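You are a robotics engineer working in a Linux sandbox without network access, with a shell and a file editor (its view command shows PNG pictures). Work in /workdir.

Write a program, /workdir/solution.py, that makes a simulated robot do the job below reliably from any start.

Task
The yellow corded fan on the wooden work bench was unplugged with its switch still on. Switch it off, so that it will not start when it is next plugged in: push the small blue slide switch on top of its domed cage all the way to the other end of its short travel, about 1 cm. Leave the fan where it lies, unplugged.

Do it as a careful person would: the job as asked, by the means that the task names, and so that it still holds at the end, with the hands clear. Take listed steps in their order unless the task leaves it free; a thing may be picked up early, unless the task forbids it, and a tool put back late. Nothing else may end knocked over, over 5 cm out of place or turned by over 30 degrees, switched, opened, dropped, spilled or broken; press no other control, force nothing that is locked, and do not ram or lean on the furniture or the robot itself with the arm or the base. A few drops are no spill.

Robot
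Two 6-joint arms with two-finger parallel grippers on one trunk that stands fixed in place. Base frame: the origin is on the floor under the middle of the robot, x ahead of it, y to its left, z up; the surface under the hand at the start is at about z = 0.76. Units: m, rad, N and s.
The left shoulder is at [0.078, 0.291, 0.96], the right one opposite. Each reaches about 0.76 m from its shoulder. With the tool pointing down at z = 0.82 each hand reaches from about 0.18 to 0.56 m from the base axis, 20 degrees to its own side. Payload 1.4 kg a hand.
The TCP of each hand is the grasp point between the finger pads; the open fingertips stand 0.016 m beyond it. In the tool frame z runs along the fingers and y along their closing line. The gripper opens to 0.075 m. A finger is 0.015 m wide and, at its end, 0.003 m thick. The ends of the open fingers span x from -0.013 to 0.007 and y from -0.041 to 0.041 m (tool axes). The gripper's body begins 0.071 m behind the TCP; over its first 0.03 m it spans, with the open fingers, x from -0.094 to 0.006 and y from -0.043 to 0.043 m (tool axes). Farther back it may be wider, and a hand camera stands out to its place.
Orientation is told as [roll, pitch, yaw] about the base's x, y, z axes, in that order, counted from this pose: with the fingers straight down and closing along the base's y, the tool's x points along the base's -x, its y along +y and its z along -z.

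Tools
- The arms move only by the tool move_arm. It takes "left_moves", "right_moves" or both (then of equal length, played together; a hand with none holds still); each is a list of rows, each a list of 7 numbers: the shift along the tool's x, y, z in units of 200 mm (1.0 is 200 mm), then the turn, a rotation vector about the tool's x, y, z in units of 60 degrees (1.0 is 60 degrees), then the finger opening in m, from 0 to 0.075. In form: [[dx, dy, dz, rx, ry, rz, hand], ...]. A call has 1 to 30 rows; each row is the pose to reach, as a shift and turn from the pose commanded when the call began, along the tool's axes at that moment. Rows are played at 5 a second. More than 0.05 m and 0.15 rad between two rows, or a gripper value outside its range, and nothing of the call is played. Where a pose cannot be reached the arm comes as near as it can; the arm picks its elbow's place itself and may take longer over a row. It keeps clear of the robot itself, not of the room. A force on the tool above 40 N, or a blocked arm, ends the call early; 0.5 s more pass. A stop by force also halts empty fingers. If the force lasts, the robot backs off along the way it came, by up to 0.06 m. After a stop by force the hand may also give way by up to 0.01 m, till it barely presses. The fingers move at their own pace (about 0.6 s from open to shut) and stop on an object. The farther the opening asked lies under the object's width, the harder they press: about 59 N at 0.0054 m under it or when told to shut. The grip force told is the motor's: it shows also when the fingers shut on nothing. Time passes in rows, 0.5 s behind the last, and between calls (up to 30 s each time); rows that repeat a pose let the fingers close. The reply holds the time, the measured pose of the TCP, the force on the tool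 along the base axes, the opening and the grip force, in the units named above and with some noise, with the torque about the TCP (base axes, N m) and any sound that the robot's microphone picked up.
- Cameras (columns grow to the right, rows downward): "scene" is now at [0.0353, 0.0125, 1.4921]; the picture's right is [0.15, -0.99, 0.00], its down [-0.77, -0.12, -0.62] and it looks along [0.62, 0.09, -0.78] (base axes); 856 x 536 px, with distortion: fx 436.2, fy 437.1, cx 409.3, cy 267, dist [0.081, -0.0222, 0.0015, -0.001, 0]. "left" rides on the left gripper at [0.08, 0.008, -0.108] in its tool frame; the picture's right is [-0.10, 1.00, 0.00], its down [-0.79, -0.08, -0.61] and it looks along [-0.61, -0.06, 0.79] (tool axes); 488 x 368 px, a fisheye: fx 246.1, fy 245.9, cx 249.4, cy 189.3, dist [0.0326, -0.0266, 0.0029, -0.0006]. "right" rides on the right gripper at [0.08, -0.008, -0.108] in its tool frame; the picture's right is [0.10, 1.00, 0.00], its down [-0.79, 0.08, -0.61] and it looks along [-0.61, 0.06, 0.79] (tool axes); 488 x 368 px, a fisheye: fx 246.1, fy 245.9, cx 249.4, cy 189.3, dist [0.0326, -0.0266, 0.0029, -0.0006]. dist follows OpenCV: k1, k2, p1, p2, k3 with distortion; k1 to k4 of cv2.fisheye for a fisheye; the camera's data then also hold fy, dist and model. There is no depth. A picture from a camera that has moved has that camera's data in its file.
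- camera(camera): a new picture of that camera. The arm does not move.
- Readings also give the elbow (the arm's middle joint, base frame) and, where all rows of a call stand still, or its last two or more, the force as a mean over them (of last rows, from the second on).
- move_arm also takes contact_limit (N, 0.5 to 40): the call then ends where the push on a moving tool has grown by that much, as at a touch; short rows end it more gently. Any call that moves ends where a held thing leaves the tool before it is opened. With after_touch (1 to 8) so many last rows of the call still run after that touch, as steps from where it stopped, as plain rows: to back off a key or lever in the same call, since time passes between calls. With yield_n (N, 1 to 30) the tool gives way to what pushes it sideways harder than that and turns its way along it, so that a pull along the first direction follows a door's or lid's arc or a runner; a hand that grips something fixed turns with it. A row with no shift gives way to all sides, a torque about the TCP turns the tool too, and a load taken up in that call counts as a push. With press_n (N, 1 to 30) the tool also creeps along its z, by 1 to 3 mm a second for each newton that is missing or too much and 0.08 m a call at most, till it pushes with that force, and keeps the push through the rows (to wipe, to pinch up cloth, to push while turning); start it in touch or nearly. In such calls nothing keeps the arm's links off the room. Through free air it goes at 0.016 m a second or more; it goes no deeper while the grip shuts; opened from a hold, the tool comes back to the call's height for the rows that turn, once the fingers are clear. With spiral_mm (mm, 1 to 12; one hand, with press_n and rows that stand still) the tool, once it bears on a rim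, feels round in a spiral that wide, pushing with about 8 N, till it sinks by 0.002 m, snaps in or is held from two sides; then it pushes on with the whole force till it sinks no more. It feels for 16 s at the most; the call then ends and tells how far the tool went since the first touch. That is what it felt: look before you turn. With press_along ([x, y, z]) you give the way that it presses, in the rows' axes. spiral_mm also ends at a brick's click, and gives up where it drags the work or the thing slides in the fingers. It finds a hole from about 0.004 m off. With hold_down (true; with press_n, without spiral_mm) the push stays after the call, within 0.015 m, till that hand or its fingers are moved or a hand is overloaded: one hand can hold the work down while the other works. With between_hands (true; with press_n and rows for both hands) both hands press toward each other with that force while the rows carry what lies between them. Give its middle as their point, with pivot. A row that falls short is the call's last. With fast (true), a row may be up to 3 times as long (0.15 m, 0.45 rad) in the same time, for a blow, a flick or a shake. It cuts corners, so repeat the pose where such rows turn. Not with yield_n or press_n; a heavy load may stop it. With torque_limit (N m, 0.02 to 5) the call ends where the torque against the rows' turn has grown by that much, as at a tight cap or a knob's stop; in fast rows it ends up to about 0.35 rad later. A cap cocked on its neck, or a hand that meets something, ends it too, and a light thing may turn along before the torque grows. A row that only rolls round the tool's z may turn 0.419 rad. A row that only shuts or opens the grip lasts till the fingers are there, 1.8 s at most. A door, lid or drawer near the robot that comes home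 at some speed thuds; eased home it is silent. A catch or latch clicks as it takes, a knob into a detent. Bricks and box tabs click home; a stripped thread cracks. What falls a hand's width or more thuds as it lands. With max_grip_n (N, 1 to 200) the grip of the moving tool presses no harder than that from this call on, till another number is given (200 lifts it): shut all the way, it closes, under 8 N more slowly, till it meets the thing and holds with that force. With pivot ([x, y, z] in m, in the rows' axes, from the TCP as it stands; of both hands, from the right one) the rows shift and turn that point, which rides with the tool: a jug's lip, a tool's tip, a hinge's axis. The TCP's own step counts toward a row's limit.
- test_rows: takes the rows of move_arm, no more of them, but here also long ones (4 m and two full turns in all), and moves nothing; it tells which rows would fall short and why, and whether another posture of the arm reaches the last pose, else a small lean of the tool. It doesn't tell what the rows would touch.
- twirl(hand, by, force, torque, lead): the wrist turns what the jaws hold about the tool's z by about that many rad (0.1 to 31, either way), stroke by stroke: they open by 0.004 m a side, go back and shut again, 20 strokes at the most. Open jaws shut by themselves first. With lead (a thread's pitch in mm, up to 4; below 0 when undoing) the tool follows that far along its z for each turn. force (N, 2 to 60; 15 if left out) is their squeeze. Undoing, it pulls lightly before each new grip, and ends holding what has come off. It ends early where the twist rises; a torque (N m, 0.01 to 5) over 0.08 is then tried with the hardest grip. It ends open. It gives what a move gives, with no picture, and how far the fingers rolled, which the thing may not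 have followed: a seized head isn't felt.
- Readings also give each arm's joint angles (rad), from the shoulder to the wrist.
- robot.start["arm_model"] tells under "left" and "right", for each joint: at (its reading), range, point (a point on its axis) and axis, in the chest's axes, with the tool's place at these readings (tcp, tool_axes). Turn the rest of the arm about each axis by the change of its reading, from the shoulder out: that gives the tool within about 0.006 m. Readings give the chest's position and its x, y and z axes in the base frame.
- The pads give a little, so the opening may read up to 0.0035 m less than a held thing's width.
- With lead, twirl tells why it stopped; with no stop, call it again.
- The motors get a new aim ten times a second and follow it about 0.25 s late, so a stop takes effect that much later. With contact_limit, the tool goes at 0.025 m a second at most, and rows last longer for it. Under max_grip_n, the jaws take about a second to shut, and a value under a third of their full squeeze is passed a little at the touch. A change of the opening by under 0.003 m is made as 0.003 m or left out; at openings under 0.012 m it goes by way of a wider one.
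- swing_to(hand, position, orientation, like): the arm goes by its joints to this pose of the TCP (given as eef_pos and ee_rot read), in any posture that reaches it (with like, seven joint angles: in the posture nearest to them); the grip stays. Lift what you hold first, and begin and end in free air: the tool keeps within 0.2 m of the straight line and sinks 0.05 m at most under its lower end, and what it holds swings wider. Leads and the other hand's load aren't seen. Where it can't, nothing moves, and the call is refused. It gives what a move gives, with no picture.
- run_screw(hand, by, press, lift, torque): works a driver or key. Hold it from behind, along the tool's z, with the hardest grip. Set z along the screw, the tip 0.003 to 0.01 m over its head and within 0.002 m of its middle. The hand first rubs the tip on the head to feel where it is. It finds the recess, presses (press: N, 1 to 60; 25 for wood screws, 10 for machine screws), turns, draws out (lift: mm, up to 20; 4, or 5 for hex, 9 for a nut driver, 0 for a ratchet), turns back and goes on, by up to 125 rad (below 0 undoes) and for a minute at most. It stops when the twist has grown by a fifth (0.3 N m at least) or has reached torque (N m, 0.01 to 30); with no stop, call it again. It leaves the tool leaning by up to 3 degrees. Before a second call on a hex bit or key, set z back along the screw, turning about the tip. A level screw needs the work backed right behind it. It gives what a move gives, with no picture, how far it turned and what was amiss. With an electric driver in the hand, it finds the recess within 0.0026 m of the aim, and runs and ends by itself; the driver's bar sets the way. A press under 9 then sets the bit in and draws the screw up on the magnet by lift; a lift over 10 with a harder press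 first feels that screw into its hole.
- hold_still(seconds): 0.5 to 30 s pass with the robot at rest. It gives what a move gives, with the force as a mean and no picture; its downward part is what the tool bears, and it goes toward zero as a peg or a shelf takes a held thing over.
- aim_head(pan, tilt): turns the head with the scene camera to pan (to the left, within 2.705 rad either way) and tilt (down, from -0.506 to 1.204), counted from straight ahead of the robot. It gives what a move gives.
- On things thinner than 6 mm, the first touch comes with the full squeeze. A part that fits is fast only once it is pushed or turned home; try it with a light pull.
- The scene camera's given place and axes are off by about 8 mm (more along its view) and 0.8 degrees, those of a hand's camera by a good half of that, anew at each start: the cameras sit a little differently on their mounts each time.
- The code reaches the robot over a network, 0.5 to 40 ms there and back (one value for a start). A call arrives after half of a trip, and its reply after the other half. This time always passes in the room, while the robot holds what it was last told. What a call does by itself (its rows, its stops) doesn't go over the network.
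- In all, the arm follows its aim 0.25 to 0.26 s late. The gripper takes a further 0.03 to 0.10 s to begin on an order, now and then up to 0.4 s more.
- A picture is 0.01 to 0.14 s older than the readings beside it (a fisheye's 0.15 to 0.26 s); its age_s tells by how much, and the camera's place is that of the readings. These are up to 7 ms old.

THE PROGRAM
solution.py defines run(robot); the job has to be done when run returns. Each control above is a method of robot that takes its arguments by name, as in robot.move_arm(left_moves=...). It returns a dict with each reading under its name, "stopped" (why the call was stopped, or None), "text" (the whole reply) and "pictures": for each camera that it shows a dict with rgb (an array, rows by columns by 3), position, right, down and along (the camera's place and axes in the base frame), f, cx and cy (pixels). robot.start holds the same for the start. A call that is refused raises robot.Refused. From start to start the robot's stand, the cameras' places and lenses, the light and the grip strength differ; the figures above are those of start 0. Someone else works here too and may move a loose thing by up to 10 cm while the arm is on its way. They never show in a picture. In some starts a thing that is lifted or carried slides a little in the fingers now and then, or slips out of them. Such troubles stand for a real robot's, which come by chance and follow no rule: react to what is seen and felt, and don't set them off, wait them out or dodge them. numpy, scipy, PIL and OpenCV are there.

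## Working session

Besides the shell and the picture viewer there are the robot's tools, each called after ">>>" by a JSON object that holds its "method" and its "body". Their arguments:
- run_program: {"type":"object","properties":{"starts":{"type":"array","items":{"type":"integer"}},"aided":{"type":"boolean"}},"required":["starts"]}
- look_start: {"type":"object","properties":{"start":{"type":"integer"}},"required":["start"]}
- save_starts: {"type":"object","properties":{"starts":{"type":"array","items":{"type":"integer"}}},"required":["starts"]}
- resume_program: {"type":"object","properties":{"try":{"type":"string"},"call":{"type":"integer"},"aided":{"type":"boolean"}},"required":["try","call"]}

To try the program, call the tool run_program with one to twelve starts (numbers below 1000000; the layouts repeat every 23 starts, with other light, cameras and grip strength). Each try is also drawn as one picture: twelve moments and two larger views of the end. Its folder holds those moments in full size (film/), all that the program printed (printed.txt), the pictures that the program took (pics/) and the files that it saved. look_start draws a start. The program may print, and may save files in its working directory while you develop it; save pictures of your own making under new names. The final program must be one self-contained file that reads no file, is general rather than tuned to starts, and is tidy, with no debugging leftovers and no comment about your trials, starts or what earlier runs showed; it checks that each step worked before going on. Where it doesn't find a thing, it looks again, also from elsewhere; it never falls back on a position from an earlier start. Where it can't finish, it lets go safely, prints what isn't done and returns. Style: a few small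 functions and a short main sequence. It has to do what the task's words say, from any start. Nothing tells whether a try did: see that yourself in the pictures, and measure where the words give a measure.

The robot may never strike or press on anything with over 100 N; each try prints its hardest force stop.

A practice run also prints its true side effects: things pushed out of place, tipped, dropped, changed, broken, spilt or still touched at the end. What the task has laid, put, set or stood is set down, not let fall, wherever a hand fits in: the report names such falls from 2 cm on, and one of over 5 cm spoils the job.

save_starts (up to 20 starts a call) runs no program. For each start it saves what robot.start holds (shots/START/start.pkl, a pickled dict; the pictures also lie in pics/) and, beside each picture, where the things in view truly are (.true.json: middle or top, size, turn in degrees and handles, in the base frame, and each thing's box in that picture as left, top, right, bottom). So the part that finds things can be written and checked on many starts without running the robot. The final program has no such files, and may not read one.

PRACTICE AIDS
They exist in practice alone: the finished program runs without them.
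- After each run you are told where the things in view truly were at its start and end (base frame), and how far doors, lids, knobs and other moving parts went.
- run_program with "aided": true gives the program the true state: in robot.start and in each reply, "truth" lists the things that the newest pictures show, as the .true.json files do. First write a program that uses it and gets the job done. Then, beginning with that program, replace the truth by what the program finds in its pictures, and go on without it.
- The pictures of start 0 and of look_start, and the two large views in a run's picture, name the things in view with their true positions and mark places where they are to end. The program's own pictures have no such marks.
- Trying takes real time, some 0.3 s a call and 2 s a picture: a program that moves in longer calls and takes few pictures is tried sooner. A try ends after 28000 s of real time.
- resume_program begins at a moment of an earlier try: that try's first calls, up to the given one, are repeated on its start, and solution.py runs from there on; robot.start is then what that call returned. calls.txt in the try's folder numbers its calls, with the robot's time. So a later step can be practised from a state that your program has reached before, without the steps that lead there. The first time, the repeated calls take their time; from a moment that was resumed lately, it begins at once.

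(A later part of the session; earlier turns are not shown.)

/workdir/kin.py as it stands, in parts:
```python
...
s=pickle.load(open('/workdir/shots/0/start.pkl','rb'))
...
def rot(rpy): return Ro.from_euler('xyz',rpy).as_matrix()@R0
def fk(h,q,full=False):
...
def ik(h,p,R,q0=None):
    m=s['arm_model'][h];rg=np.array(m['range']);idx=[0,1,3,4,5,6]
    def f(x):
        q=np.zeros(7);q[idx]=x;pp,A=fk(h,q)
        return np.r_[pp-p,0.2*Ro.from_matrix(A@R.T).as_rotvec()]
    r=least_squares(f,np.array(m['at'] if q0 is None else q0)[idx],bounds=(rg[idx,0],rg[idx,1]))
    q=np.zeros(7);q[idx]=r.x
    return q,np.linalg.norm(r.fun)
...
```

View /workdir/runs/013_start8/film.png

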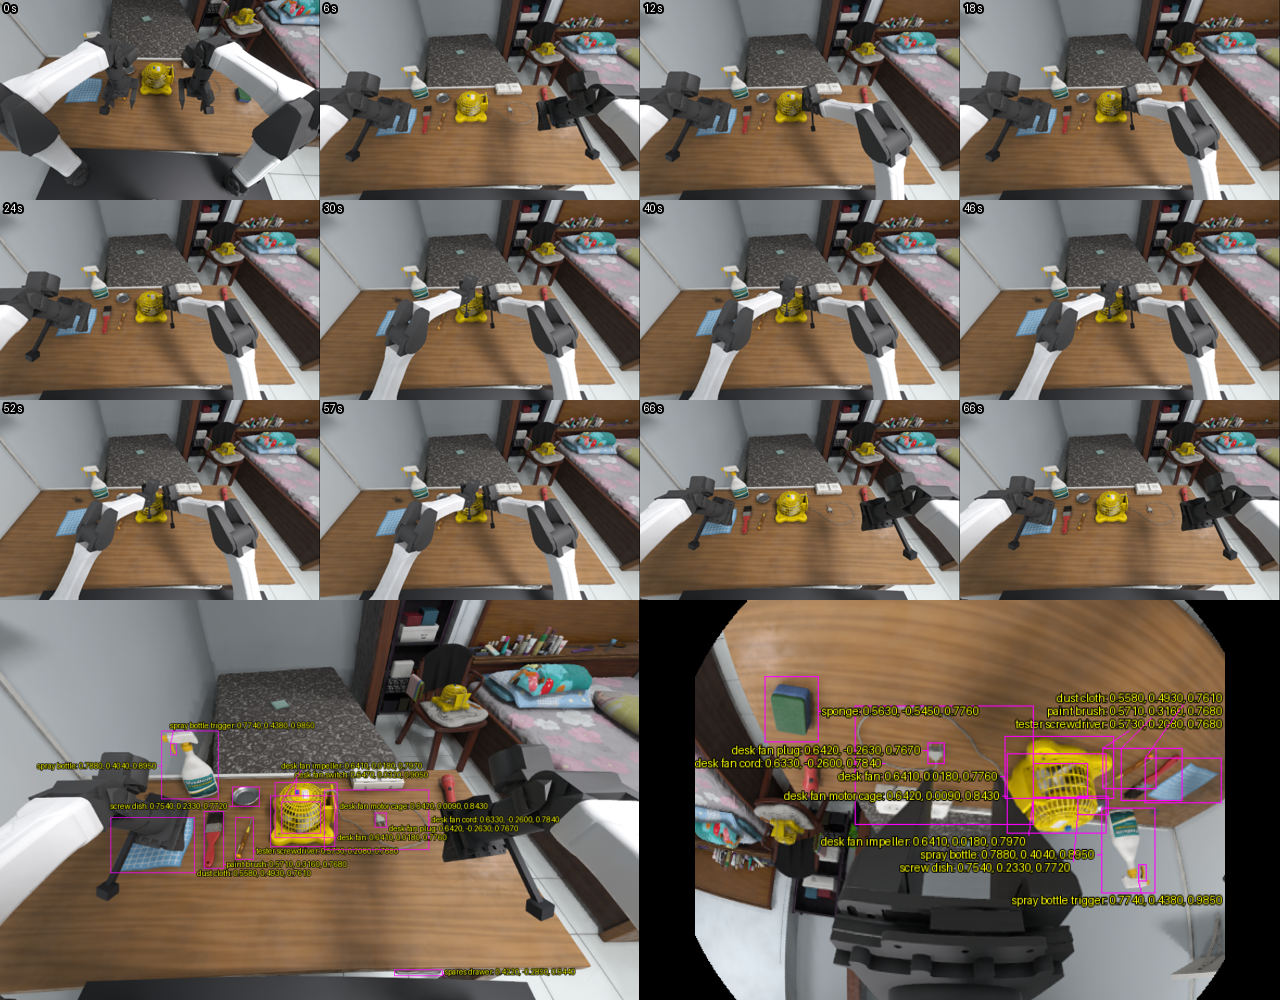

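```bash
cd /workdir && cat main.py && cat dev.py && cat summ.py
```

```text
"""Switches off the yellow fan: the right hand steadies it by its bracket, the left slides the knob."""
import cv2
import numpy as np
from scipy.ndimage import map_coordinates
from scipy.optimize import least_squares
from scipy.spatial.transform import Rotation

BENCH_Z = 0.76
OPEN, AJAR, SHUT = 0.075, 0.034, 0.0
TIP = np.array([0.0065, 0.0, 0.0155])  # lower corner of the fingertips, in the tool's axes

# The fan's axes: origin on the bench under the cage, x along the switch from off to on,
# y away from the bracket, z up.
KNOB_ON, KNOB_OFF = np.array([0.006, 0.014, 0.145]), np.array([-0.006, 0.014, 0.145])
KNOB_GRIP = np.array([0.008, 0.013, 0.1425])
BRACKET_GRIP = np.array([-0.053, -0.105, 0.103])

# How far a fitted pose may stray: shift, turn about the camera, turn of the fan on the bench.
SCENE_DOUBT = np.array([0.05, 0.05, 0.005, 0.01, 0.01, 0.01, 0.3])
HAND_DOUBT = np.array([0.02, 0.02, 0.015, 0.06, 0.06, 0.06, 0.05])


class Trouble(Exception):
    """A step did not work out."""


# ---------------------------------------------------------------- geometry

def pose(position, axes=np.eye(3)):
    return np.vstack([np.c_[axes, position], [0, 0, 0, 1]])


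def tool_pose(position, roll_pitch_yaw):
    return pose(position, Rotation.from_euler("xyz", roll_pitch_yaw).as_matrix() @ np.diag([-1, 1, -1]))


def turn(rotation_vector):
    return Rotation.from_rotvec(rotation_vector).as_matrix()


def place(frame, points):
    return points @ frame[:3, :3].T + frame[:3, 3]


def lathe(profile, x=0.0, y=0.0):
    angle = np.linspace(0, 2 * np.pi, 48, endpoint=False)
    return np.vstack([np.c_[x + r * np.cos(angle), y + r * np.sin(angle), 0 * angle + z] for r, z in profile])


def fan_parts():
    """The fan's shape as convex point sets: cage, round base, its four ears, bracket plate and ribs."""
    def foot(r):
        return [(r - 0.0043, 0.0027), (r, 0.0098), (r, 0.0232), (r - 0.003, 0.0314)]

    def slab(profile, sides):
        return np.array([[sign * x, y, z] for sign in (-1, 1) for x, z in profile for y in sides])

    cage = lathe([(0.0841, 0.036), (0.0796, 0.1126), (0.0749, 0.1226), (0.067, 0.1317), (0.0347, 0.14)])
    ears = [lathe(foot(0.0307), x, y) for x in (-0.0754, 0.0754) for y in (-0.0754, 0.0754)]
    plate = slab([(0.0352, 0.0372), (0.0542, 0.129)], (-0.1083, -0.102))
    ribs = slab([(0.0368, 0.0438), (0.0438, 0.1203)], (-0.105, -0.064))
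    return [cage, lathe(foot(0.1)), *ears, plate, ribs]


FAN_PARTS = fan_parts()


# ---------------------------------------------------------------- seeing

class View:
    """A picture with its camera's geometry."""

    def __init__(self, picture, shift=(0, 0, 0)):
        self.rgb = cv2.GaussianBlur(np.asarray(picture["rgb"], np.float32), (0, 0), 0.6)
        self.origin = np.add(picture["position"], shift)
        self.axes = Rotation.from_matrix(np.c_[picture["right"], picture["down"], picture["along"]]).as_matrix()
        self.matrix = np.array([[picture["f"], 0, picture["cx"]], [0, picture["fy"], picture["cy"]], [0, 0, 1]])
        self.dist = np.array(picture["dist"], float)
        self.fisheye = picture["model"] == "fisheye"

    def flat(self, points):
        local = (np.atleast_2d(points) - self.origin) @ self.axes
        return local[:, :2] / np.maximum(local[:, 2:], 1e-3)

    def pixels(self, points):
        flat = self.flat(points)
        if self.fisheye:
            return cv2.fisheye.distortPoints(flat[None], self.matrix, self.dist)[0]
        rays = np.c_[flat, np.ones(len(flat))]
        return cv2.projectPoints(rays, np.zeros(3), np.zeros(3), self.matrix, self.dist)[0][:, 0]

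    def at_height(self, pixel, z):
        undistort = cv2.fisheye.undistortPoints if self.fisheye else cv2.undistortPoints
        ray = self.axes @ np.append(undistort(np.array([[pixel]], float), self.matrix, self.dist), 1)
        return self.origin + ray * (z - self.origin[2]) / ray[2]


def largest_blob(mask):
    count, labels, stats, _ = cv2.connectedComponentsWithStats(mask.astype(np.uint8))
    if count < 2:
        raise Trouble("the picture does not show what was looked for")
    return labels == 1 + np.argmax(stats[1:, cv2.CC_STAT_AREA])


def find_fingertip(view, near):
    """The pixel at the end of the dark finger that stands into the picture from below."""
    u, v = np.round(near).astype(int) - 24
    patch = cv2.resize(view.rgb[v:v + 60, u:u + 48, 0], None, fx=4, fy=4, interpolation=cv2.INTER_CUBIC)
    rows, columns = np.nonzero(largest_blob(patch < (np.percentile(patch, 4) + np.median(patch[:120])) / 2))
    end = np.array([columns[rows < rows.min() + 6].mean(), rows.min()])
    return (end + 0.5) / 4 - 0.5 + [u, v]


def yellowness(view):
    """From 0 to 1, passing one half at the edge of the largest yellow thing; grey and wood give 0."""
    red, green, blue = np.moveaxis(view.rgb, 2, 0)
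    others, lit = (red + blue) / 2, green > 30
    score = green * np.median(others[lit] / green[lit]) - others
    yellow = (score > 0.14 * green + 3) & (red > 0.75 * green) & (blue < 0.7 * green)
    body = largest_blob(cv2.dilate(yellow.astype(np.uint8), np.ones((7, 7))))
    peak = np.maximum(cv2.dilate(score, np.ones((5, 5))), 0.35 * np.percentile(score[body], 80))
    return np.clip(score / np.maximum(peak, 1), 0, 1) * body


def outline(view, fan):
    """Points of the fan that form its outline in this view, with their pixels and outward normals."""
    flats = [1000 * view.flat(place(fan, part)).astype(np.float32) for part in FAN_PARTS]
    rims = [cv2.convexHull(flat, returnPoints=False).ravel() for flat in flats]
    hulls = [flat[rim] for flat, rim in zip(flats, rims)]
    samples = []
    for part, rim, own in zip(FAN_PARTS, rims, hulls):
        loop = part[np.append(rim, rim[0])]
        length = np.append(0, np.cumsum(np.linalg.norm(np.diff(loop, axis=0), axis=1)))
        along = np.arange(0.002, length[-1], 0.004)
        here, ahead = (np.transpose([np.interp(at, length, c) for c in loop.T]) for at in (along, along + 1e-4))
        samples += [pair for *pair, flat in zip(here, ahead, 1000 * view.flat(place(fan, here)))
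                    if all(cv2.pointPolygonTest(hull, tuple(flat), True) < -4 for hull in hulls if hull is not own)]
    points, ahead = np.array(samples).transpose(1, 0, 2)
    pixels = view.pixels(place(fan, points))
    tangents = view.pixels(place(fan, ahead)) - pixels
    return points, pixels, tangents[:, ::-1] * [1, -1] / (np.linalg.norm(tangents, axis=1, keepdims=True) + 1e-9)


def find_edges(yellow, pixels, normals, reach):
    """Where the yellow ends along each normal, and whether it does so within reach."""
    steps = np.arange(-reach, reach + 0.1, 0.5)
    probes = pixels[:, None] + steps[:, None] * normals[:, None]
    values = map_coordinates(yellow, [probes[..., 1], probes[..., 0]], order=1, cval=np.nan)
    last = len(steps) - 1 - np.argmax(values[:, ::-1] > 0.5, axis=1)
    inner, outer, beyond = (values[np.arange(len(last)), np.minimum(last + k, len(steps) - 1)] for k in (0, 1, 3))
    found = (inner > 0.5) & (outer <= 0.5) & (beyond <= 0.5)
    offsets = steps[last] + 0.5 * (inner - 0.5) / (inner - outer + 1e-9)
    return pixels + offsets[:, None] * normals, found


def fit_fan(view, guess, doubt):
    """The pose of the fan, near the guess, whose outline best follows the yellow in the picture."""
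    def changed(change):
        swing = pose(view.origin + change[:3], turn(change[3:6])) @ pose(-view.origin)
        return swing @ guess @ pose(np.zeros(3), turn([0, 0, change[6]]))

    def misfit(change):
        gaps = np.sum((view.pixels(place(changed(change), points[found])) - edges[found]) * normals[found], axis=1)
        return np.append(np.sign(gaps) * np.sqrt(np.log1p((5 * gaps / reach) ** 2)) / 2, change / doubt)

    yellow, change = yellowness(view), np.zeros(7)
    for reach in (60, 50, 40, 30, 20, 12, 8, 5, 4, 3):
        points, pixels, normals = outline(view, changed(change))
        edges, found = find_edges(yellow, pixels, normals, reach)
        if found.sum() < 40:
            raise Trouble("the fan is not where it was expected")
        change = least_squares(misfit, change, x_scale=doubt, max_nfev=15).x
    in_picture = np.all((pixels > 5) & (pixels < np.array(yellow.shape[::-1]) - 5), axis=1)
    fit_fan.q = found.sum() / in_picture.sum()
    if found.sum() < 0.55 * in_picture.sum():
        raise Trouble("the yellow thing in view does not match the fan")
    return changed(change)


def knob_travel(view, fan):
    """Where the blue knob stands: 0 at the off end of its travel, 1 at the on end."""
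    off, on = view.pixels(place(fan, np.array([KNOB_OFF, KNOB_ON])))
    red, _, blue = np.moveaxis(view.rgb, 2, 0)
    rows, columns = np.indices(red.shape)
    near = np.hypot(columns - (off + on)[0] / 2, rows - (off + on)[1] / 2) < 3 * np.linalg.norm(on - off)
    blueness = near * (blue - red) / (blue + red + 20)
    knob = largest_blob(blueness > max(0.05, 0.4 * blueness.max()))
    middle = np.array([columns[knob].mean(), rows[knob].mean()])
    return (middle - off) @ (on - off) / np.sum((on - off) ** 2)


def survey(robot):
    """The fan's pose and the knob's travel as the head sees them, turning it until it does."""
    for pan, tilt in ((0, 0.8), (0.3, 0.7), (-0.3, 0.7), (0, 0.55)):
        robot.aim_head(pan=pan, tilt=tilt)
        robot.hold_still(seconds=0.5)
        view = View(robot.camera(camera="scene")["pictures"]["scene"])
        try:
            middle = np.argwhere(yellowness(view) > 0.5).mean(axis=0)[::-1]
            fan = fit_fan(view, pose(view.at_height(middle, BENCH_Z + 0.06) - [0, 0, 0.06]), SCENE_DOUBT)
            return fan, knob_travel(view, fan)
        except Trouble:
            continue
    raise Trouble("the fan and its switch were not found on the bench")


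# ---------------------------------------------------------------- moving

class Hand:
    """One arm. `now` is the measured pose of its fingertips and `aim` the commanded one."""

    def __init__(self, robot, side):
        self.robot, self.side = robot, side
        self.note(robot.start)
        self.aim, self.opening = self.now, OPEN
        self.camera_offset = np.zeros(3)

    def note(self, reply):
        self.now = tool_pose(reply[f"{self.side}_eef_pos"], reply[f"{self.side}_ee_rot"]) @ pose(TIP)
        self.width = reply[f"{self.side}_finger_gap"]

    def view(self):
        self.note(self.robot.hold_still(seconds=0.5))
        picture = self.robot.camera(camera=self.side)["pictures"][self.side]
        return View(picture, self.now[:3, :3] @ self.camera_offset)

    def way_to(self, aim):
        """Shift and rotation vector of the TCP, in its own axes, from the present aim to this one."""
        way = pose(TIP) @ np.linalg.inv(self.aim) @ aim @ pose(-TIP)
        return np.append(way[:3, 3], Rotation.from_matrix(way[:3, :3]).as_rotvec())

    def row(self, way):
        return [*(way[:3] / 0.2).tolist(), *(way[3:] / np.radians(60)).tolist(), self.opening]

    def aim_for(self, goal):
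        """The aim that adds what the soft joints still lack of the goal."""
        axes = goal[:3, :3] @ self.now[:3, :3].T @ self.aim[:3, :3]
        return pose(self.aim[:3, 3] + goal[:3, 3] - self.now[:3, 3], axes)


def move(robot, aims, step=0.03, rest=1):
    """Moves the hands together, in straight lines, to their aims; returns the reply's text."""
    ways = {hand: hand.way_to(aim) for hand, aim in aims.items()}
    count = 1 + int(max(max(np.linalg.norm(way[:3]) / step, np.linalg.norm(way[3:]) / 0.12) for way in ways.values()))
    shares = [min(k / count, 1) for k in range(1, count + rest + 1)]
    reply = robot.move_arm(**{f"{hand.side}_moves": [hand.row(way * s) for s in shares] for hand, way in ways.items()})
    for hand, aim in aims.items():
        hand.note(reply)
        hand.aim = hand.now if reply["stopped"] else aim
    if reply["stopped"]:
        raise Trouble(f"a move was stopped: {reply['stopped']}")
    return reply["text"]


def set_fingers(hand, opening):
    hand.opening = opening
    move(hand.robot, {hand: hand.aim}, rest=5)


def calibrate(hand):
    """Finds from the open fingertips how far the hand's camera sits off its stated place."""
    for _ in range(3):
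        view, half = hand.view(), hand.width / 2 + 0.0018
        tips = place(hand.now, np.array([[0, -half, 0], [0, half, 0]]))
        seen = np.array([find_fingertip(view, pixel) for pixel in view.pixels(tips)])
        fit = least_squares(lambda shift: (view.pixels(tips - shift) - seen).ravel(), np.zeros(3), x_scale=0.001)
        if np.abs(fit.fun).max() < 2 and np.linalg.norm(fit.x) < 0.025:
            hand.camera_offset += hand.now[:3, :3].T @ fit.x
            return
        move(hand.robot, {hand: pose([-0.015, 0.02 * np.sign(hand.aim[1, 3]), 0]) @ hand.aim})
    raise Trouble(f"the {hand.side} camera does not show the fingertips clearly")


def look(hand, fan, slack):
    """The fan's pose anew by the hand's camera, which takes out the errors of that arm's readings."""
    seen = fit_fan(hand.view(), fan, HAND_DOUBT)
    if np.linalg.norm(place(seen, KNOB_ON) - place(fan, KNOB_ON)) > slack:
        raise Trouble("the fan has moved")
    return seen


def steer(hand, fan, goal, tolerance, slack=0.025):
    """Brings the fingertips to a goal given in the fan's axes; returns the fan's pose as last seen."""
    for _ in range(8):
        distance = np.linalg.norm((fan @ goal - hand.now)[:3, 3])
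        move(hand.robot, {hand: hand.aim_for(fan @ goal)}, step=np.clip(distance / 8, 0.004, 0.04))
        fan = look(hand, fan, slack)
        miss = np.abs((np.linalg.inv(fan) @ hand.now - goal)[:3, 3])
        if np.all(miss < tolerance):
            return fan
    if np.any(miss > 2 * np.array(tolerance)):
        raise Trouble(f"the {hand.side} hand did not get to its place")
    return fan


def pinch(hand, thinnest, thickest, thing):
    set_fingers(hand, SHUT)
    if not thinnest < hand.width < thickest:
        raise Trouble(f"the {hand.side} hand missed the {thing}")


# ---------------------------------------------------------------- the job

def park(robot, left, right):
    """Both hands aside, out of the head's view of the fan."""
    move(robot, {hand: tool_pose([0.33, 0.3 * side, 1.03], [0, -0.5, -0.2 * side])
                 for hand, side in ((left, 1), (right, -1))}, step=0.04)


def hold_bracket(hand, fan):
    """Pinches the near top corner of the bracket, since the fan slides more easily than its switch."""
    def at(offset, pitch=-0.88):
        return tool_pose(BRACKET_GRIP + offset, [0, pitch, 0])

    hand.opening = AJAR
    fan = steer(hand, fan, at([-0.1, 0, 0.07], pitch=-0.75), tolerance=0.08, slack=0.07)
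    fan = steer(hand, fan, at([-0.035, 0, 0.015]), tolerance=[0.01, 0.005, 0.012])
    fan = steer(hand, fan, at([-0.01, 0, 0.003]), tolerance=[0.005, 0.003, 0.006])
    steer(hand, fan, at([0, 0, 0]), tolerance=[0.002, 0.003, 0.005])
    pinch(hand, 0.004, 0.012, "bracket")


def reachable_lean(hand, fan):
    """The hand's orientation at the knob: as square to it as the arm's reach allows."""
    for lean in ([0, -1.1, 0], [0, -1.15, -0.17], [0, -1.2, -0.35], [0, -1.25, -0.5]):
        with_margin = fan @ tool_pose(KNOB_GRIP + [0.02, -0.01, 0], lean)
        text = hand.robot.test_rows(**{f"{hand.side}_moves": [hand.row(hand.way_to(with_margin))]})["text"]
        if "every row is in reach" in text:
            break
    return lean


def pinch_knob(hand, fan):
    """Pinches the knob by its sides, just above the cap; returns the fan's pose as this hand sees it."""
    hand.opening = AJAR
    fan = steer(hand, fan, tool_pose(KNOB_GRIP + [-0.09, 0.03, 0.07], [0, -0.9, -0.1]), tolerance=0.08, slack=0.07)
    lean = reachable_lean(hand, fan)
    for offset, tolerance in (([-0.015, 0.005, 0.035], [0.012, 0.01, 0.018]), ([0, 0, 0.012], [0.003, 0.003, 0.008]),
                              ([0, 0, 0], [0.002, 0.003, 0.0015])):
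        fan = steer(hand, fan, tool_pose(KNOB_GRIP + offset, lean), tolerance)
    pinch(hand, 0.007, 0.019, "knob")
    return fan


def slide_knob(robot, left, right, fan):
    """Pulls ever harder until the switch has snapped over, while both wrists keep their attitude."""
    to_off, pinched, held = -fan[:3, 0], left.now, right.now
    steps_past = 0
    for _ in range(30):
        travel = (left.now - pinched)[:3, 3] @ to_off
        goal = pose((travel + 0.003) * to_off) @ pinched
        text = move(robot, {left: left.aim_for(goal), right: right.aim_for(held)}, step=0.003, rest=0)
        if left.width < 0.005 or right.width < 0.003:
            raise Trouble("a grip has slipped")
        if steps_past or "click" in text or travel > 0.018:
            steps_past += 1
        if steps_past == 2:
            return
    raise Trouble("the switch did not give way")


def let_go(robot, *hands):
    """Takes the strain off the arms, then opens each hand and draws it back."""
    move(robot, {hand: hand.now for hand in hands}, step=0.006)
    for hand in hands:
        set_fingers(hand, AJAR)
        move(robot, {hand: pose([0, 0, 0.03]) @ hand.aim @ pose([0, 0, -0.07])}, step=0.015)


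def run(robot):
    left, right = Hand(robot, "left"), Hand(robot, "right")
    try:
        calibrate(left)
        calibrate(right)
        park(robot, left, right)
        fan, travel = survey(robot)
        for _ in range(ATTEMPTS):
            try:
                hold_bracket(right, fan)
                slide_knob(robot, left, right, pinch_knob(left, fan))
            except (Trouble, robot.Refused) as trouble:
                print(f"Letting go to look again: {trouble}.")
            let_go(robot, left, right)
            park(robot, left, right)
            fan, travel = survey(robot)
            if travel < 0.3:
                print("The fan's switch is off.")
                return
        print("Not done: the fan's switch is still on.")
    except (Trouble, robot.Refused) as trouble:
        print(f"Not done, or not confirmed: {trouble}.")


# ---- development logging
import json as _json
ATTEMPTS = 1
_LOG = open('log.txt', 'w')
np.set_printoptions(precision=1, suppress=True, linewidth=200)
def _log(*a): print(*a, file=_LOG, flush=True)
def _e(M): return np.degrees(Rotation.from_matrix(M[:3, :3] @ np.diag([-1, 1, -1])).as_euler('xyz'))
def _truth(r):
    T = {t['name']: t for t in r.get('truth') or []}
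    s, f = T.get('desk fan switch'), T.get('desk fan motor cage')
    return (s and s['now'], f and (f['centre'], f['yaw'], f['tilt'])) if T else ''
class _Spy:
    def __init__(s, r): s._r = r; s.start = r.start; s.Refused = r.Refused; s.n = 0
    def __getattr__(s, k):
        def f(**kw):
            r = getattr(s._r, k)(**kw); s.n += 1; s.last = r
            x = [l for l in r['text'].split('\n') if not l.startswith(('left', 'right', 't:', 'chest', 'head'))]
            if k == 'test_rows' or (x and k != 'camera') or r.get('stopped'): _log('   TEXT', s.n, k, x, r.get('stopped'))
            return r
        return f
_move, _look, _survey, _run, _lean = move, look, survey, run, reachable_lean
def move(robot, aims, **kw):
    t = _move(robot, aims, **kw); r = robot.last
    for h in aims:
        _log(' move', robot.n, h.side[0], 'now', h.now[:3, 3] * 1000, _e(h.now), 'aim-now', (h.aim - h.now)[:3, 3] * 1000, _e(h.aim) - _e(h.now), 'F', np.array(r[h.side + '_wrist_force']), 'gap %.1f' % (h.width * 1000), 'q3 %.2f' % r[h.side + '_joint angles'][3])
    return t
def look(hand, fan, slack):
    f = _look(hand, fan, slack); rel = np.linalg.inv(f) @ hand.now
    _log('LOOK', hand.robot.n, hand.side[0], 'tip', rel[:3, 3] * 1000, _e(rel), 'q %.2f' % fit_fan.q, 'shift', (place(f, KNOB_ON) - place(fan, KNOB_ON)) * 1000, _truth(hand.robot.last))
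    return f
def survey(robot):
    f, t = _survey(robot)
    _log('SURVEY', f[:3, 3] * 1000, 'yaw %.1f q %.2f travel %.2f' % (np.degrees(np.arctan2(f[1, 0], f[0, 0])), fit_fan.q, t), _truth(robot.last))
    return f, t
def reachable_lean(hand, fan):
    l = _lean(hand, fan); _log('LEAN', l); return l
def run(robot):
    _run(_Spy(robot))
import sys,glob,re,numpy as np
np.set_printoptions(precision=1,suppress=True,linewidth=200)
def vec(s): return np.array(s.split(),float)
for d in sorted(sum([glob.glob(f'runs/{a}_start*') for a in sys.argv[1:]],[]),key=lambda d:(d[:8],int(d.split('start')[1]))):
    L=open(d+'/log.txt').read().split('\n')
    looks={h:[re.match(r'LOOK (\d+) . tip \[(.*?)\] \[(.*?)\] q (\S+)',l).groups() for l in L if l.startswith('LOOK') and l.split()[2]==h] for h in 'rl'}
    mv=[re.match(r' move (\d+) (.) now \[(.*?)\] \[(.*?)\] aim-now \[(.*?)\] \[(.*?)\] F \[(.*?)\] gap (\S+) q3 (\S+)',l).groups() for l in L if l.startswith(' move')]
    ids=[m[0] for m in mv];pull=[m for m in mv if ids.count(m[0])==2 and float(m[7])<20]
    sv=[l for l in L if l.startswith('SURVEY')];P=[vec(re.search(r'\[(.*?)\]',l).group(1)) for l in sv];Y=[float(l.split('yaw')[1].split()[0]) for l in sv]
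    o=d.split('/')[1]
    for h in 'rl':
        if looks[h]: o+=f" | {h} n{len(looks[h])} {vec(looks[h][-1][1])} q{min(x[3] for x in looks[h])}"
        p=[m for m in pull if m[1]==h]
        if p: o+=f" g{p[0][7]} off{max(np.linalg.norm(vec(m[4])) for m in p):.0f} F{max(np.linalg.norm(vec(m[6])) for m in p):.0f}"
    o+=f" | steps {len(pull)//2-1} lean {[l.split()[-1][:-1] for l in L if l.startswith('LEAN')]} moved {(P[-1]-P[0])[:2]} {Y[-1]-Y[0]:.1f} tr {[l.split('travel')[1].split()[0] for l in sv]}"
    o+=' '+str([l.split('[')[1].split(']')[0] for l in L if 'TEXT' in l and 'test_rows' not in l])
    print(o)
```

```bash
cd /workdir && cat runs/013_start8/log.txt | cut -c1-260; cat runs/013_start8/printed.txt; ls runs/013_start8 runs/013_start8/film; cat kin.py
```

```text
 move 5 l now [ 326.5  301.3 1031. ] [  0.3 -28.1 -11.5] aim-now [ 3.5 -1.3 -1. ] [-0.3 -0.6  0. ] F [ 0.9 -1.5  0.5] gap 75.2 q3 1.81
 move 5 r now [ 330.  -299.4 1031.3] [ -0.1 -28.4  11.6] aim-now [-0.  -0.6 -1.3] [ 0.1 -0.2 -0.2] F [3.7 1.1 2.7] gap 75.2 q3 1.81
SURVEY [651.6  14.8 759.6] yaw 2.0 q 1.00 travel 0.94 (0.012, None)
 move 9 r now [499.6 -99.9 931.4] [ -0.5 -43.    2.3] aim-now [ 2.4  4.1 -0.2] [ 0.6 -0.3 -0.5] F [-5.1 -3.7 -0.9] gap 34.0 q3 1.67
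LOOK 11 r tip [-143.5 -121.2  162.7] [  1.  -39.    0.4] q 0.92 shift [-9.2  8.2 17. ] (0.012, ([0.642, 0.009, 0.843], 2.0, 0))
 move 12 r now [561.  -79.6 897. ] [  0.4 -55.2   0.4] aim-now [-0.8  0.3 -6.9] [-1.5  0.5  1.4] F [ 0.1 -0.3  2.4] gap 34.0 q3 1.71
LOOK 14 r tip [ -80.4 -103.9  124.6] [  1.7 -52.   -0.9] q 0.94 shift [-2.   1.5 -1. ] (0.012, ([0.642, 0.009, 0.843], 2.0, 0))
 move 15 r now [577.4 -79.4 876.3] [ -2.  -53.8   2.1] aim-now [ 1.2 -1.3 -3.8] [-0.7  0.7  0.5] F [-4.9 -2.2  0.5] gap 34.0 q3 1.62
LOOK 17 r tip [ -64.9 -101.3  104.3] [ -0.8 -50.5   1.2] q 0.93 shift [ 0.1 -2.6 -0.9] (0.012, ([0.642, 0.009, 0.843], 2.0, 0))
 move 18 r now [579.3 -82.8 877.1] [ -1.9 -53.7   1.5] aim-now [ 1.  -1.6 -2.7] [ 0.   0.6 -0.2] F [-4.4 -1.8  0.1] gap 34.0 q3 1.62
LOOK 20 r tip [ -63.5 -104.   105.8] [ -1.1 -50.    0.6] q 0.93 shift [-0.2 -0.5  0.1] (0.012, ([0.642, 0.009, 0.843], 2.0, 0))
 move 21 r now [589.5 -83.8 877.3] [ -0.5 -54.    0.3] aim-now [ 1.5 -1.6 -5.1] [-0.2  0.4  0.4] F [-3.2 -1.5  1.1] gap 34.0 q3 1.58
LOOK 23 r tip [ -54.1 -105.3  105.9] [  0.1 -50.6  -0.6] q 0.90 shift [ 0.7  0.3 -0.8] (0.012, ([0.642, 0.009, 0.843], 2.0, 0))
 move 24 r now [589.8 -83.5 877. ] [  0.  -53.8   0.4] aim-now [ 1.2 -1.8 -4.8] [-0.7  0.3  0.3] F [-4.6 -2.8 -0.1] gap 7.6 q3 1.58
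 move 25 l now [568.7  58.8 973.3] [ -0.2 -51.7  -4.1] aim-now [ 2.6 -4.8 -2.4] [-0.2 -0.5  0.4] F [-5.   3.8 -1.2] gap 34.4 q3 1.34
LOOK 27 l tip [-72.9  43.1 216. ] [  2.9 -52.2 -10. ] q 0.93 shift [-8.6  3.  -2.5] (0.012, ([0.642, 0.009, 0.843], 2.0, 0))
   TEXT 28 test_rows ['every row is in reach'] None
LEAN [0, -1.1, 0]
 move 29 l now [635.3  34.7 933.1] [ -4.3 -62.3   7.3] aim-now [ 2.9 -3.  -0.8] [-0.  -0.4  0.2] F [-4.5  3.5 -0.2] gap 34.4 q3 1.23
LOOK 31 l tip [ -6.   17.5 175. ] [  0.6 -62.6  -0.7] q 0.83 shift [-0.9 -1.4  1.1] (0.012, ([0.642, 0.009, 0.843], 2.0, 0))
 move 32 l now [651.1  26.9 914.3] [ -4.8 -62.7   7.9] aim-now [ 1.3  0.4 -2.4] [-0.2 -0.4  0.5] F [-6.9  3.6 -0.1] gap 34.4 q3 1.15
LOOK 34 l tip [  7.1   6.3 156.6] [  1.4 -62.7   0.3] q 0.98 shift [ 2.3  3.1 -0.7] (0.012, ([0.642, 0.009, 0.843], 2.0, 0))
 move 35 l now [651.4  31.  902. ] [ -5.2 -62.5   7.1] aim-now [1.6 2.9 7.5] [-1.3 -0.9  1. ] F [ 3.9 -2.7 -0.1] gap 34.4 q3 1.20
LOOK 37 l tip [  6.2  10.  143.2] [ -0.3 -63.4  -0.3] q 0.91 shift [1.2 1.1 1.3] (0.012, ([0.642, 0.009, 0.843], 2.0, 0))
 move 38 l now [652.6  36.8 905.1] [ -4.6 -62.    6.7] aim-now [ 2.2  0.6 15.6] [-1.6 -1.   1.6] F [ 0.7  0.  -2.5] gap 34.4 q3 1.20
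LOOK 40 l tip [  8.4  16.5 145.7] [ -0.  -62.7  -0.8] q 0.96 shift [-0.7 -0.9  0.7] (0.012, ([0.642, 0.009, 0.843], 2.0, 0))
 move 41 l now [654.6  35.2 918.1] [ -4.7 -62.6   7.7] aim-now [ 0.1 -0.9 11.5] [-1.5 -0.8  1.5] F [-1.7  1.7 -2.5] gap 34.4 q3 1.15
LOOK 43 l tip [  8.3  14.  159.9] [  2.4 -63.3  -4.7] q 0.81 shift [ 2.  -0.  -1.2] (0.012, ([0.642, 0.009, 0.843], 2.0, 0))
 move 44 l now [654.4  34.4 916.2] [ -8.  -62.8  13. ] aim-now [-0.  -2.1 -3.9] [-0.4 -0.   0.7] F [-5.6  3.5 -0.2] gap 34.4 q3 1.15
LOOK 46 l tip [ 11.4  13.7 158.3] [ -1.5 -63.2  -0.9] q 0.97 shift [-3.3 -0.9 -0.3] (0.012, ([0.642, 0.009, 0.843], 2.0, 0))
 move 47 l now [652.7  32.7 901.2] [ -7.1 -62.7  14.7] aim-now [-1.6 -2.3 -4.5] [ 0.2  0.  -0.2] F [-0.4  1.2  1.3] gap 34.4 q3 1.14
LOOK 49 l tip [  8.6  13.  143.2] [ -2.3 -64.7   1.4] q 0.84 shift [1.  0.  0.1] (0.012, ([0.642, 0.009, 0.843], 2.0, 0))
 move 50 l now [652.7  31.  901.3] [ -7.4 -62.7  14.5] aim-now [-1.6 -0.7 -4.6] [0.5 0.  0.1] F [-1.1  1.3  1.2] gap 11.2 q3 1.14
 move 51 l now [652.7  30.9 901.4] [ -7.4 -62.8  14.4] aim-now [-4.5 -1.1 -4.7] [0.5 0.1 0.2] F [ 2.2 -0.3  2.4] gap 11.2 q3 1.14
 move 51 r now [589.9 -83.7 877. ] [ -0.3 -53.8   0.8] aim-now [ 1.1 -1.7 -4.8] [-0.4  0.3 -0.1] F [-2.9 -2.1 -0.6] gap 7.6 q3 1.58
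 move 52 l now [652.7  30.9 901.3] [ -7.3 -62.8  14.3] aim-now [-7.5 -1.5 -4.6] [0.4 0.2 0.4] F [ 2.5 -0.7  1.4] gap 11.2 q3 1.14
 move 52 r now [589.9 -83.7 877.1] [ -0.3 -53.8   0.8] aim-now [ 1.  -1.6 -4.9] [-0.1  0.3 -0.5] F [0.5 0.2 0.7] gap 7.6 q3 1.58
 move 53 l now [652.4  30.8 901.5] [ -7.1 -63.1  13.9] aim-now [-10.2  -1.7  -4.7] [0.1 0.6 0.9] F [ 6.6 -3.1  1.8] gap 11.2 q3 1.16
 move 53 r now [589.8 -83.4 877. ] [ -0.3 -53.8   0.8] aim-now [ 1.  -1.8 -4.9] [ 0.2  0.3 -0.9] F [-0.9 -1.   0.9] gap 7.6 q3 1.58
 move 54 l now [652.3  30.7 901.4] [ -7.1 -63.1  13.9] aim-now [-13.1  -1.9  -4.8] [-0.1  1.   1.5] F [ 5.1 -0.3  1.3] gap 11.2 q3 1.16
 move 54 r now [589.8 -83.5 876.9] [ -0.3 -53.8   0.8] aim-now [ 1.  -1.9 -4.8] [ 0.4  0.3 -1.3] F [-3.6 -1.8  0.7] gap 7.6 q3 1.58
   TEXT 55 move_arm ['stops so far: 1', 'stopped in row 1 (left hand): the arm was blocked (arm near the other arm); the commanded pose is now the measured one'] stopped in row 1 (left hand): the arm was blocked (arm near the other arm); the commanded pose is 
   TEXT 56 move_arm ['stops so far: 1'] None
 move 56 l now [652.9  31.3 901.4] [ -6.6 -63.1  13.1] aim-now [-0.  -0.1  0. ] [0.  0.  0.1] F [0.2 1.1 1.3] gap 11.2 q3 1.16
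 move 56 r now [589.8 -82.7 877.3] [ -0.3 -53.8   1. ] aim-now [-0.1  0.   0.1] [0. 0. 0.] F [ 0.3  0.5 -0.1] gap 7.6 q3 1.58
   TEXT 57 move_arm ['stops so far: 1'] None
 move 57 l now [653.1  31.2 901.5] [ -7.4 -63.1  14.1] aim-now [-0.2  0.  -0.1] [ 0.8  0.  -0.9] F [ 0.4 -2.   0.2] gap 34.4 q3 1.16
   TEXT 58 move_arm ['stops so far: 1'] None
 move 58 l now [646.6  31.4 901.4] [ -6.5 -62.7  13.2] aim-now [-55.9  -6.5  61.6] [-0.1 -0.4 -0.1] F [ 5.5 -3.3 -1.7] gap 34.4 q3 1.19
   TEXT 59 move_arm ['stops so far: 1'] None
 move 59 r now [589.9 -83.  877.3] [ -0.3 -53.8   1. ] aim-now [-0.2  0.3  0.1] [0. 0. 0.] F [0.1 0.4 0.4] gap 33.6 q3 1.58
   TEXT 60 move_arm ['stops so far: 1'] None
 move 60 r now [538.1 -83.8 944.7] [ -0.5 -53.8   1.3] aim-now [-4.9  0.5  4. ] [ 0.2  0.  -0.3] F [ 3.6  1.6 -0.5] gap 33.6 q3 1.68
   TEXT 61 move_arm ['stops so far: 1'] None
 move 61 l now [383.4 302.8 976.9] [  0.1 -28.8 -10.9] aim-now [-53.4  -2.8  53.1] [-0.1  0.2 -0.6] F [ 2.9 -0.2  0.6] gap 34.4 q3 1.90
 move 61 r now [ 330.1 -297.9 1025.1] [ -0.1 -27.9  11.2] aim-now [-0.1 -2.1  4.9] [ 0.1 -0.7  0.3] F [ 0.2  2.  -1.7] gap 33.6 q3 1.83
   TEXT 62 aim_head ['stops so far: 1'] None
   TEXT 63 hold_still ['stops so far: 1'] None
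SURVEY [650.7  14.2 759.8] yaw 2.5 q 1.00 travel 0.98 (0.012, ([0.642, 0.009, 0.843], 3.0, 0))
Letting go to look again: a move was stopped: stopped in row 1 (left hand): the arm was blocked (arm near the other arm); the commanded pose is now the measured one.
Not done: the fan's switch is still on.
runs/013_start8:
calls.txt
film
film.png
log.txt
pics
printed.txt
solution.py

runs/013_start8/film:
00_0s.png
01_6s.png
02_12s.png
03_18s.png
04_24s.png
05_30s.png
06_40s.png
07_46s.png
08_52s.png
09_57s.png
10_66s.png
11_66s.png
import pickle,numpy as np
from scipy.spatial.transform import Rotation as Ro
from scipy.optimize import least_squares
s=pickle.load(open('/workdir/shots/0/start.pkl','rb'))
R0=np.diag([-1.,1,-1])
def rot(rpy): return Ro.from_euler('xyz',rpy).as_matrix()@R0
def fk(h,q,full=False):
    m=s['arm_model'][h];R=np.eye(3);t=np.zeros(3);pts=[]
    for a,pt,ax,qq in zip(m['at'],m['point'],m['axis'],q):
        pts.append(R@np.array(pt)+t+[0,0,.96])
        if not any(ax): continue
        r=Ro.from_rotvec(np.array(ax)/np.linalg.norm(ax)*(qq-a)).as_matrix()
        t=t+R@(pt-r@np.array(pt));R=R@r
    p=R@m['tcp']+t+[0,0,.96];A=R@np.array(m['tool_axes']).T
    return (p,A,pts) if full else (p,A)
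def ik(h,p,R,q0=None):
    m=s['arm_model'][h];rg=np.array(m['range']);idx=[0,1,3,4,5,6]
    def f(x):
        q=np.zeros(7);q[idx]=x;pp,A=fk(h,q)
        return np.r_[pp-p,0.2*Ro.from_matrix(A@R.T).as_rotvec()]
    r=least_squares(f,np.array(m['at'] if q0 is None else q0)[idx],bounds=(rg[idx,0],rg[idx,1]))
    q=np.zeros(7);q[idx]=r.x
    return q,np.linalg.norm(r.fun)
if __name__=='__main__':
  np.set_printoptions(precision=2,suppress=True)
  for p in [(0.62,0,0.915),(0.66,0,0.915),(0.66,0.1,0.915),(0.70,0,0.915),(0.74,0,0.915),(0.66,0,0.98)]:
    for yaw in [0,-15,-27]:
        print(p,yaw,end=': ')
        for th in range(30,95,5):
            q,e=ik('left',np.array(p),rot([0,-np.radians(th),np.radians(yaw)]))
            if e<1e-4: print(th,q);break
        else: print('none')
```

View /workdir/runs/013_start8/film.png

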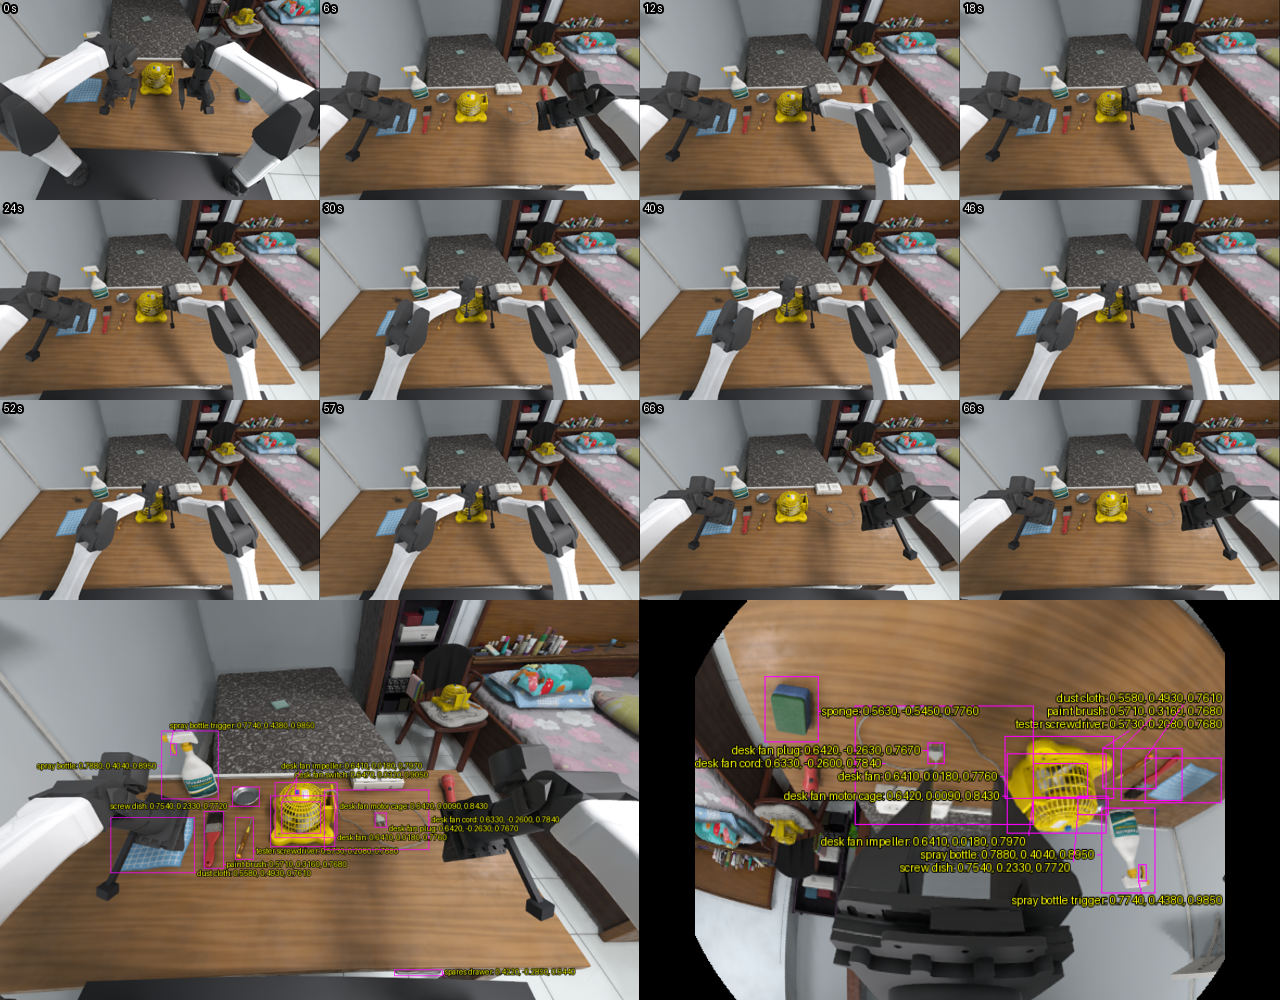

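```bash
cd /workdir && cat > clr.py <<'EOF'
import sys,glob,re,numpy as np
from kin import *
np.set_printoptions(precision=1,suppress=True,linewidth=200)
TIP=np.array([0.0065,0,0.0155])
def vec(s): return np.array(s.split(),float)
def chain(h,p,e):
    R=rot(np.radians(e));tcp=p/1000-R@TIP
    q,err=ik(h,tcp,R);pp,A,pts=fk(h,q,True)
    return np.array([pts[1],pts[3],pts[4],pts[5],pts[6],pp])
def dense(c): return np.vstack([np.linspace(a,b,20) for a,b in zip(c,c[1:])])
if __name__=='__main__':
  for d in sorted(sum([glob.glob(f'runs/{a}_start*') for a in sys.argv[1:]],[]),key=lambda d:(d[:8],int(d.split('start')[1]))):
    L=open(d+'/log.txt').read().split('\n')
    mv=[re.match(r' move (\d+) (.) now \[(.*?)\] \[(.*?)\] aim-now \[(.*?)\] \[(.*?)\] F \[(.*?)\] gap (\S+) q3 (\S+)',l).groups() for l in L if l.startswith(' move')]
    ids=[m[0] for m in mv];pull=[m for m in mv if ids.count(m[0])==2 and float(m[7])<20]
    if not pull: print(d,'no pull');continue
    l,r=pull[0],pull[1]
    cl,cr=chain('left',vec(l[2]),vec(l[3])),chain('right',vec(r[2]),vec(r[3]))
    D=np.linalg.norm(dense(cl)[:,None]-dense(cr)[None],axis=2);i,j=np.unravel_index(D.argmin(),D.shape)
    Dw=D[:80,:80]
    print(d,'L',vec(l[2]),vec(l[3]),'R',vec(r[2]),vec(r[3]),'min %.0f at %.1f %.1f'%(D.min()*1000,i/20,j/20),'wrists %.0f'%(Dw.min()*1000))
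EOF
python3 clr.py 012 013; python3 - <<'EOF'
import sys; sys.path.insert(0,'/workdir')
from kin import *
np.set_printoptions(precision=3,suppress=True)
m=s['arm_model']['left']
print(np.array(m['point'])); print(np.array(m['axis'])); print(m['tcp'], m['range'])
EOF
ls runs
```

```text
runs/012_start1 L [ 646.8 -116.1  904.8] [ -1.1 -69.2 -23.3] R [ 574.7 -224.7  849. ] [ -0.9 -45.8  -8.5] min 139 at 4.9 4.8 wrists 140
runs/012_start5 L [650.6 -13.4 924.5] [ -7.7 -66.3   5. ] R [ 588.2 -118.5  871.1] [  4.8 -53.4  -3.8] min 111 at 3.0 3.0 wrists 111
runs/012_start9 L [636.2 104.1 912.1] [ -1.8 -67.2   7.2] R [585.7  -9.2 881.1] [  1.9 -55.6   6.4] min 101 at 3.0 3.0 wrists 101
runs/012_start10 L [ 644.6 -124.1  922.9] [ -5.1 -72.5 -23.2] R [ 573.9 -224.2  864.5] [ -3.8 -50.   -4.6] min 134 at 5.0 4.8 wrists 143
runs/013_start2 L [618.6   4.3 901.9] [ -1.3 -62.9   4.1] R [ 561.6 -117.4  861.9] [  1.9 -50.4   1.3] min 104 at 3.0 3.0 wrists 104
runs/013_start3 L [642.8  75.5 911. ] [-11.  -64.2  14.2] R [595.  -49.6 855.9] [ -2.1 -48.7   8.1] min 114 at 3.1 3.0 wrists 114
runs/013_start4 L [636.7   9.3 892.8] [ -2.1 -61.    5.8] R [ 579.7 -124.   852.4] [ -1.  -47.9   7.4] min 116 at 3.0 3.0 wrists 116
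runs/013_start6 L [664.  107.8 892.3] [ -1.9 -61.9   4.9] R [604.7 -18.9 869.5] [  3.1 -51.1   0.6] min 114 at 3.0 3.0 wrists 114
runs/013_start7 L [661.1 -12.9 904.8] [  0.7 -63.1  -0.3] R [ 603.7 -133.4  861.7] [ -0.9 -50.2   2.7] min 104 at 3.0 3.0 wrists 104
runs/013_start8 L [652.7  30.9 901.4] [ -7.4 -62.8  14.4] R [589.9 -83.7 877. ] [ -0.3 -53.8   0.8] min 89 at 3.0 3.0 wrists 89
runs/013_start11 L [645.7  35.3 887.4] [  2.3 -59.9   2.3] R [580.1 -91.9 870.2] [  1.1 -53.1   4.8] min 115 at 3.0 3.0 wrists 115
runs/013_start12 L [655.   59.4 915.8] [-12.3 -65.3  12.6] R [597.9 -58.2 868.6] [ -2.1 -51.4   7.9] min 116 at 3.0 3.0 wrists 116
[[ 0.06   0.3   -0.041]
 [ 0.078  0.291  0.   ]
 [ 0.078  0.291  0.   ]
 [ 0.115  0.272  0.261]
 [ 0.337  0.158  0.296]
 [ 0.373  0.14   0.222]
 [ 0.338  0.157  0.187]]
[[ 0.     0.    -1.   ]
 [ 0.457  0.89   0.   ]
 [ 0.     0.     0.   ]
 [ 0.457  0.89   0.   ]
 [ 0.457  0.89   0.   ]
 [ 0.89  -0.457  0.003]
 [ 0.002  0.009  1.   ]]
[0.2933, 0.1561, 0.056] [[-2.58309, 3.01942], [-1.53589, 2.05949], [0.0, 0.0], [0.03491, 3.05433], [-1.53589, 1.53589], [0.03491, 3.10669], [-2.05949, 2.05949]]
003_start0
004_start0
005_start0
006_start0
007_start0
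008_start0
009_start1
009_start10
009_start11
009_start12
009_start2
009_start3
009_start4
009_start5
009_start6
009_start7
009_start8
009_start9
010_start0
010_start10
011_start0
012_start1
012_start10
012_start5
012_start9
013_start11
013_start12
013_start2
013_start3
013_start4
013_start6
013_start7
013_start8
```

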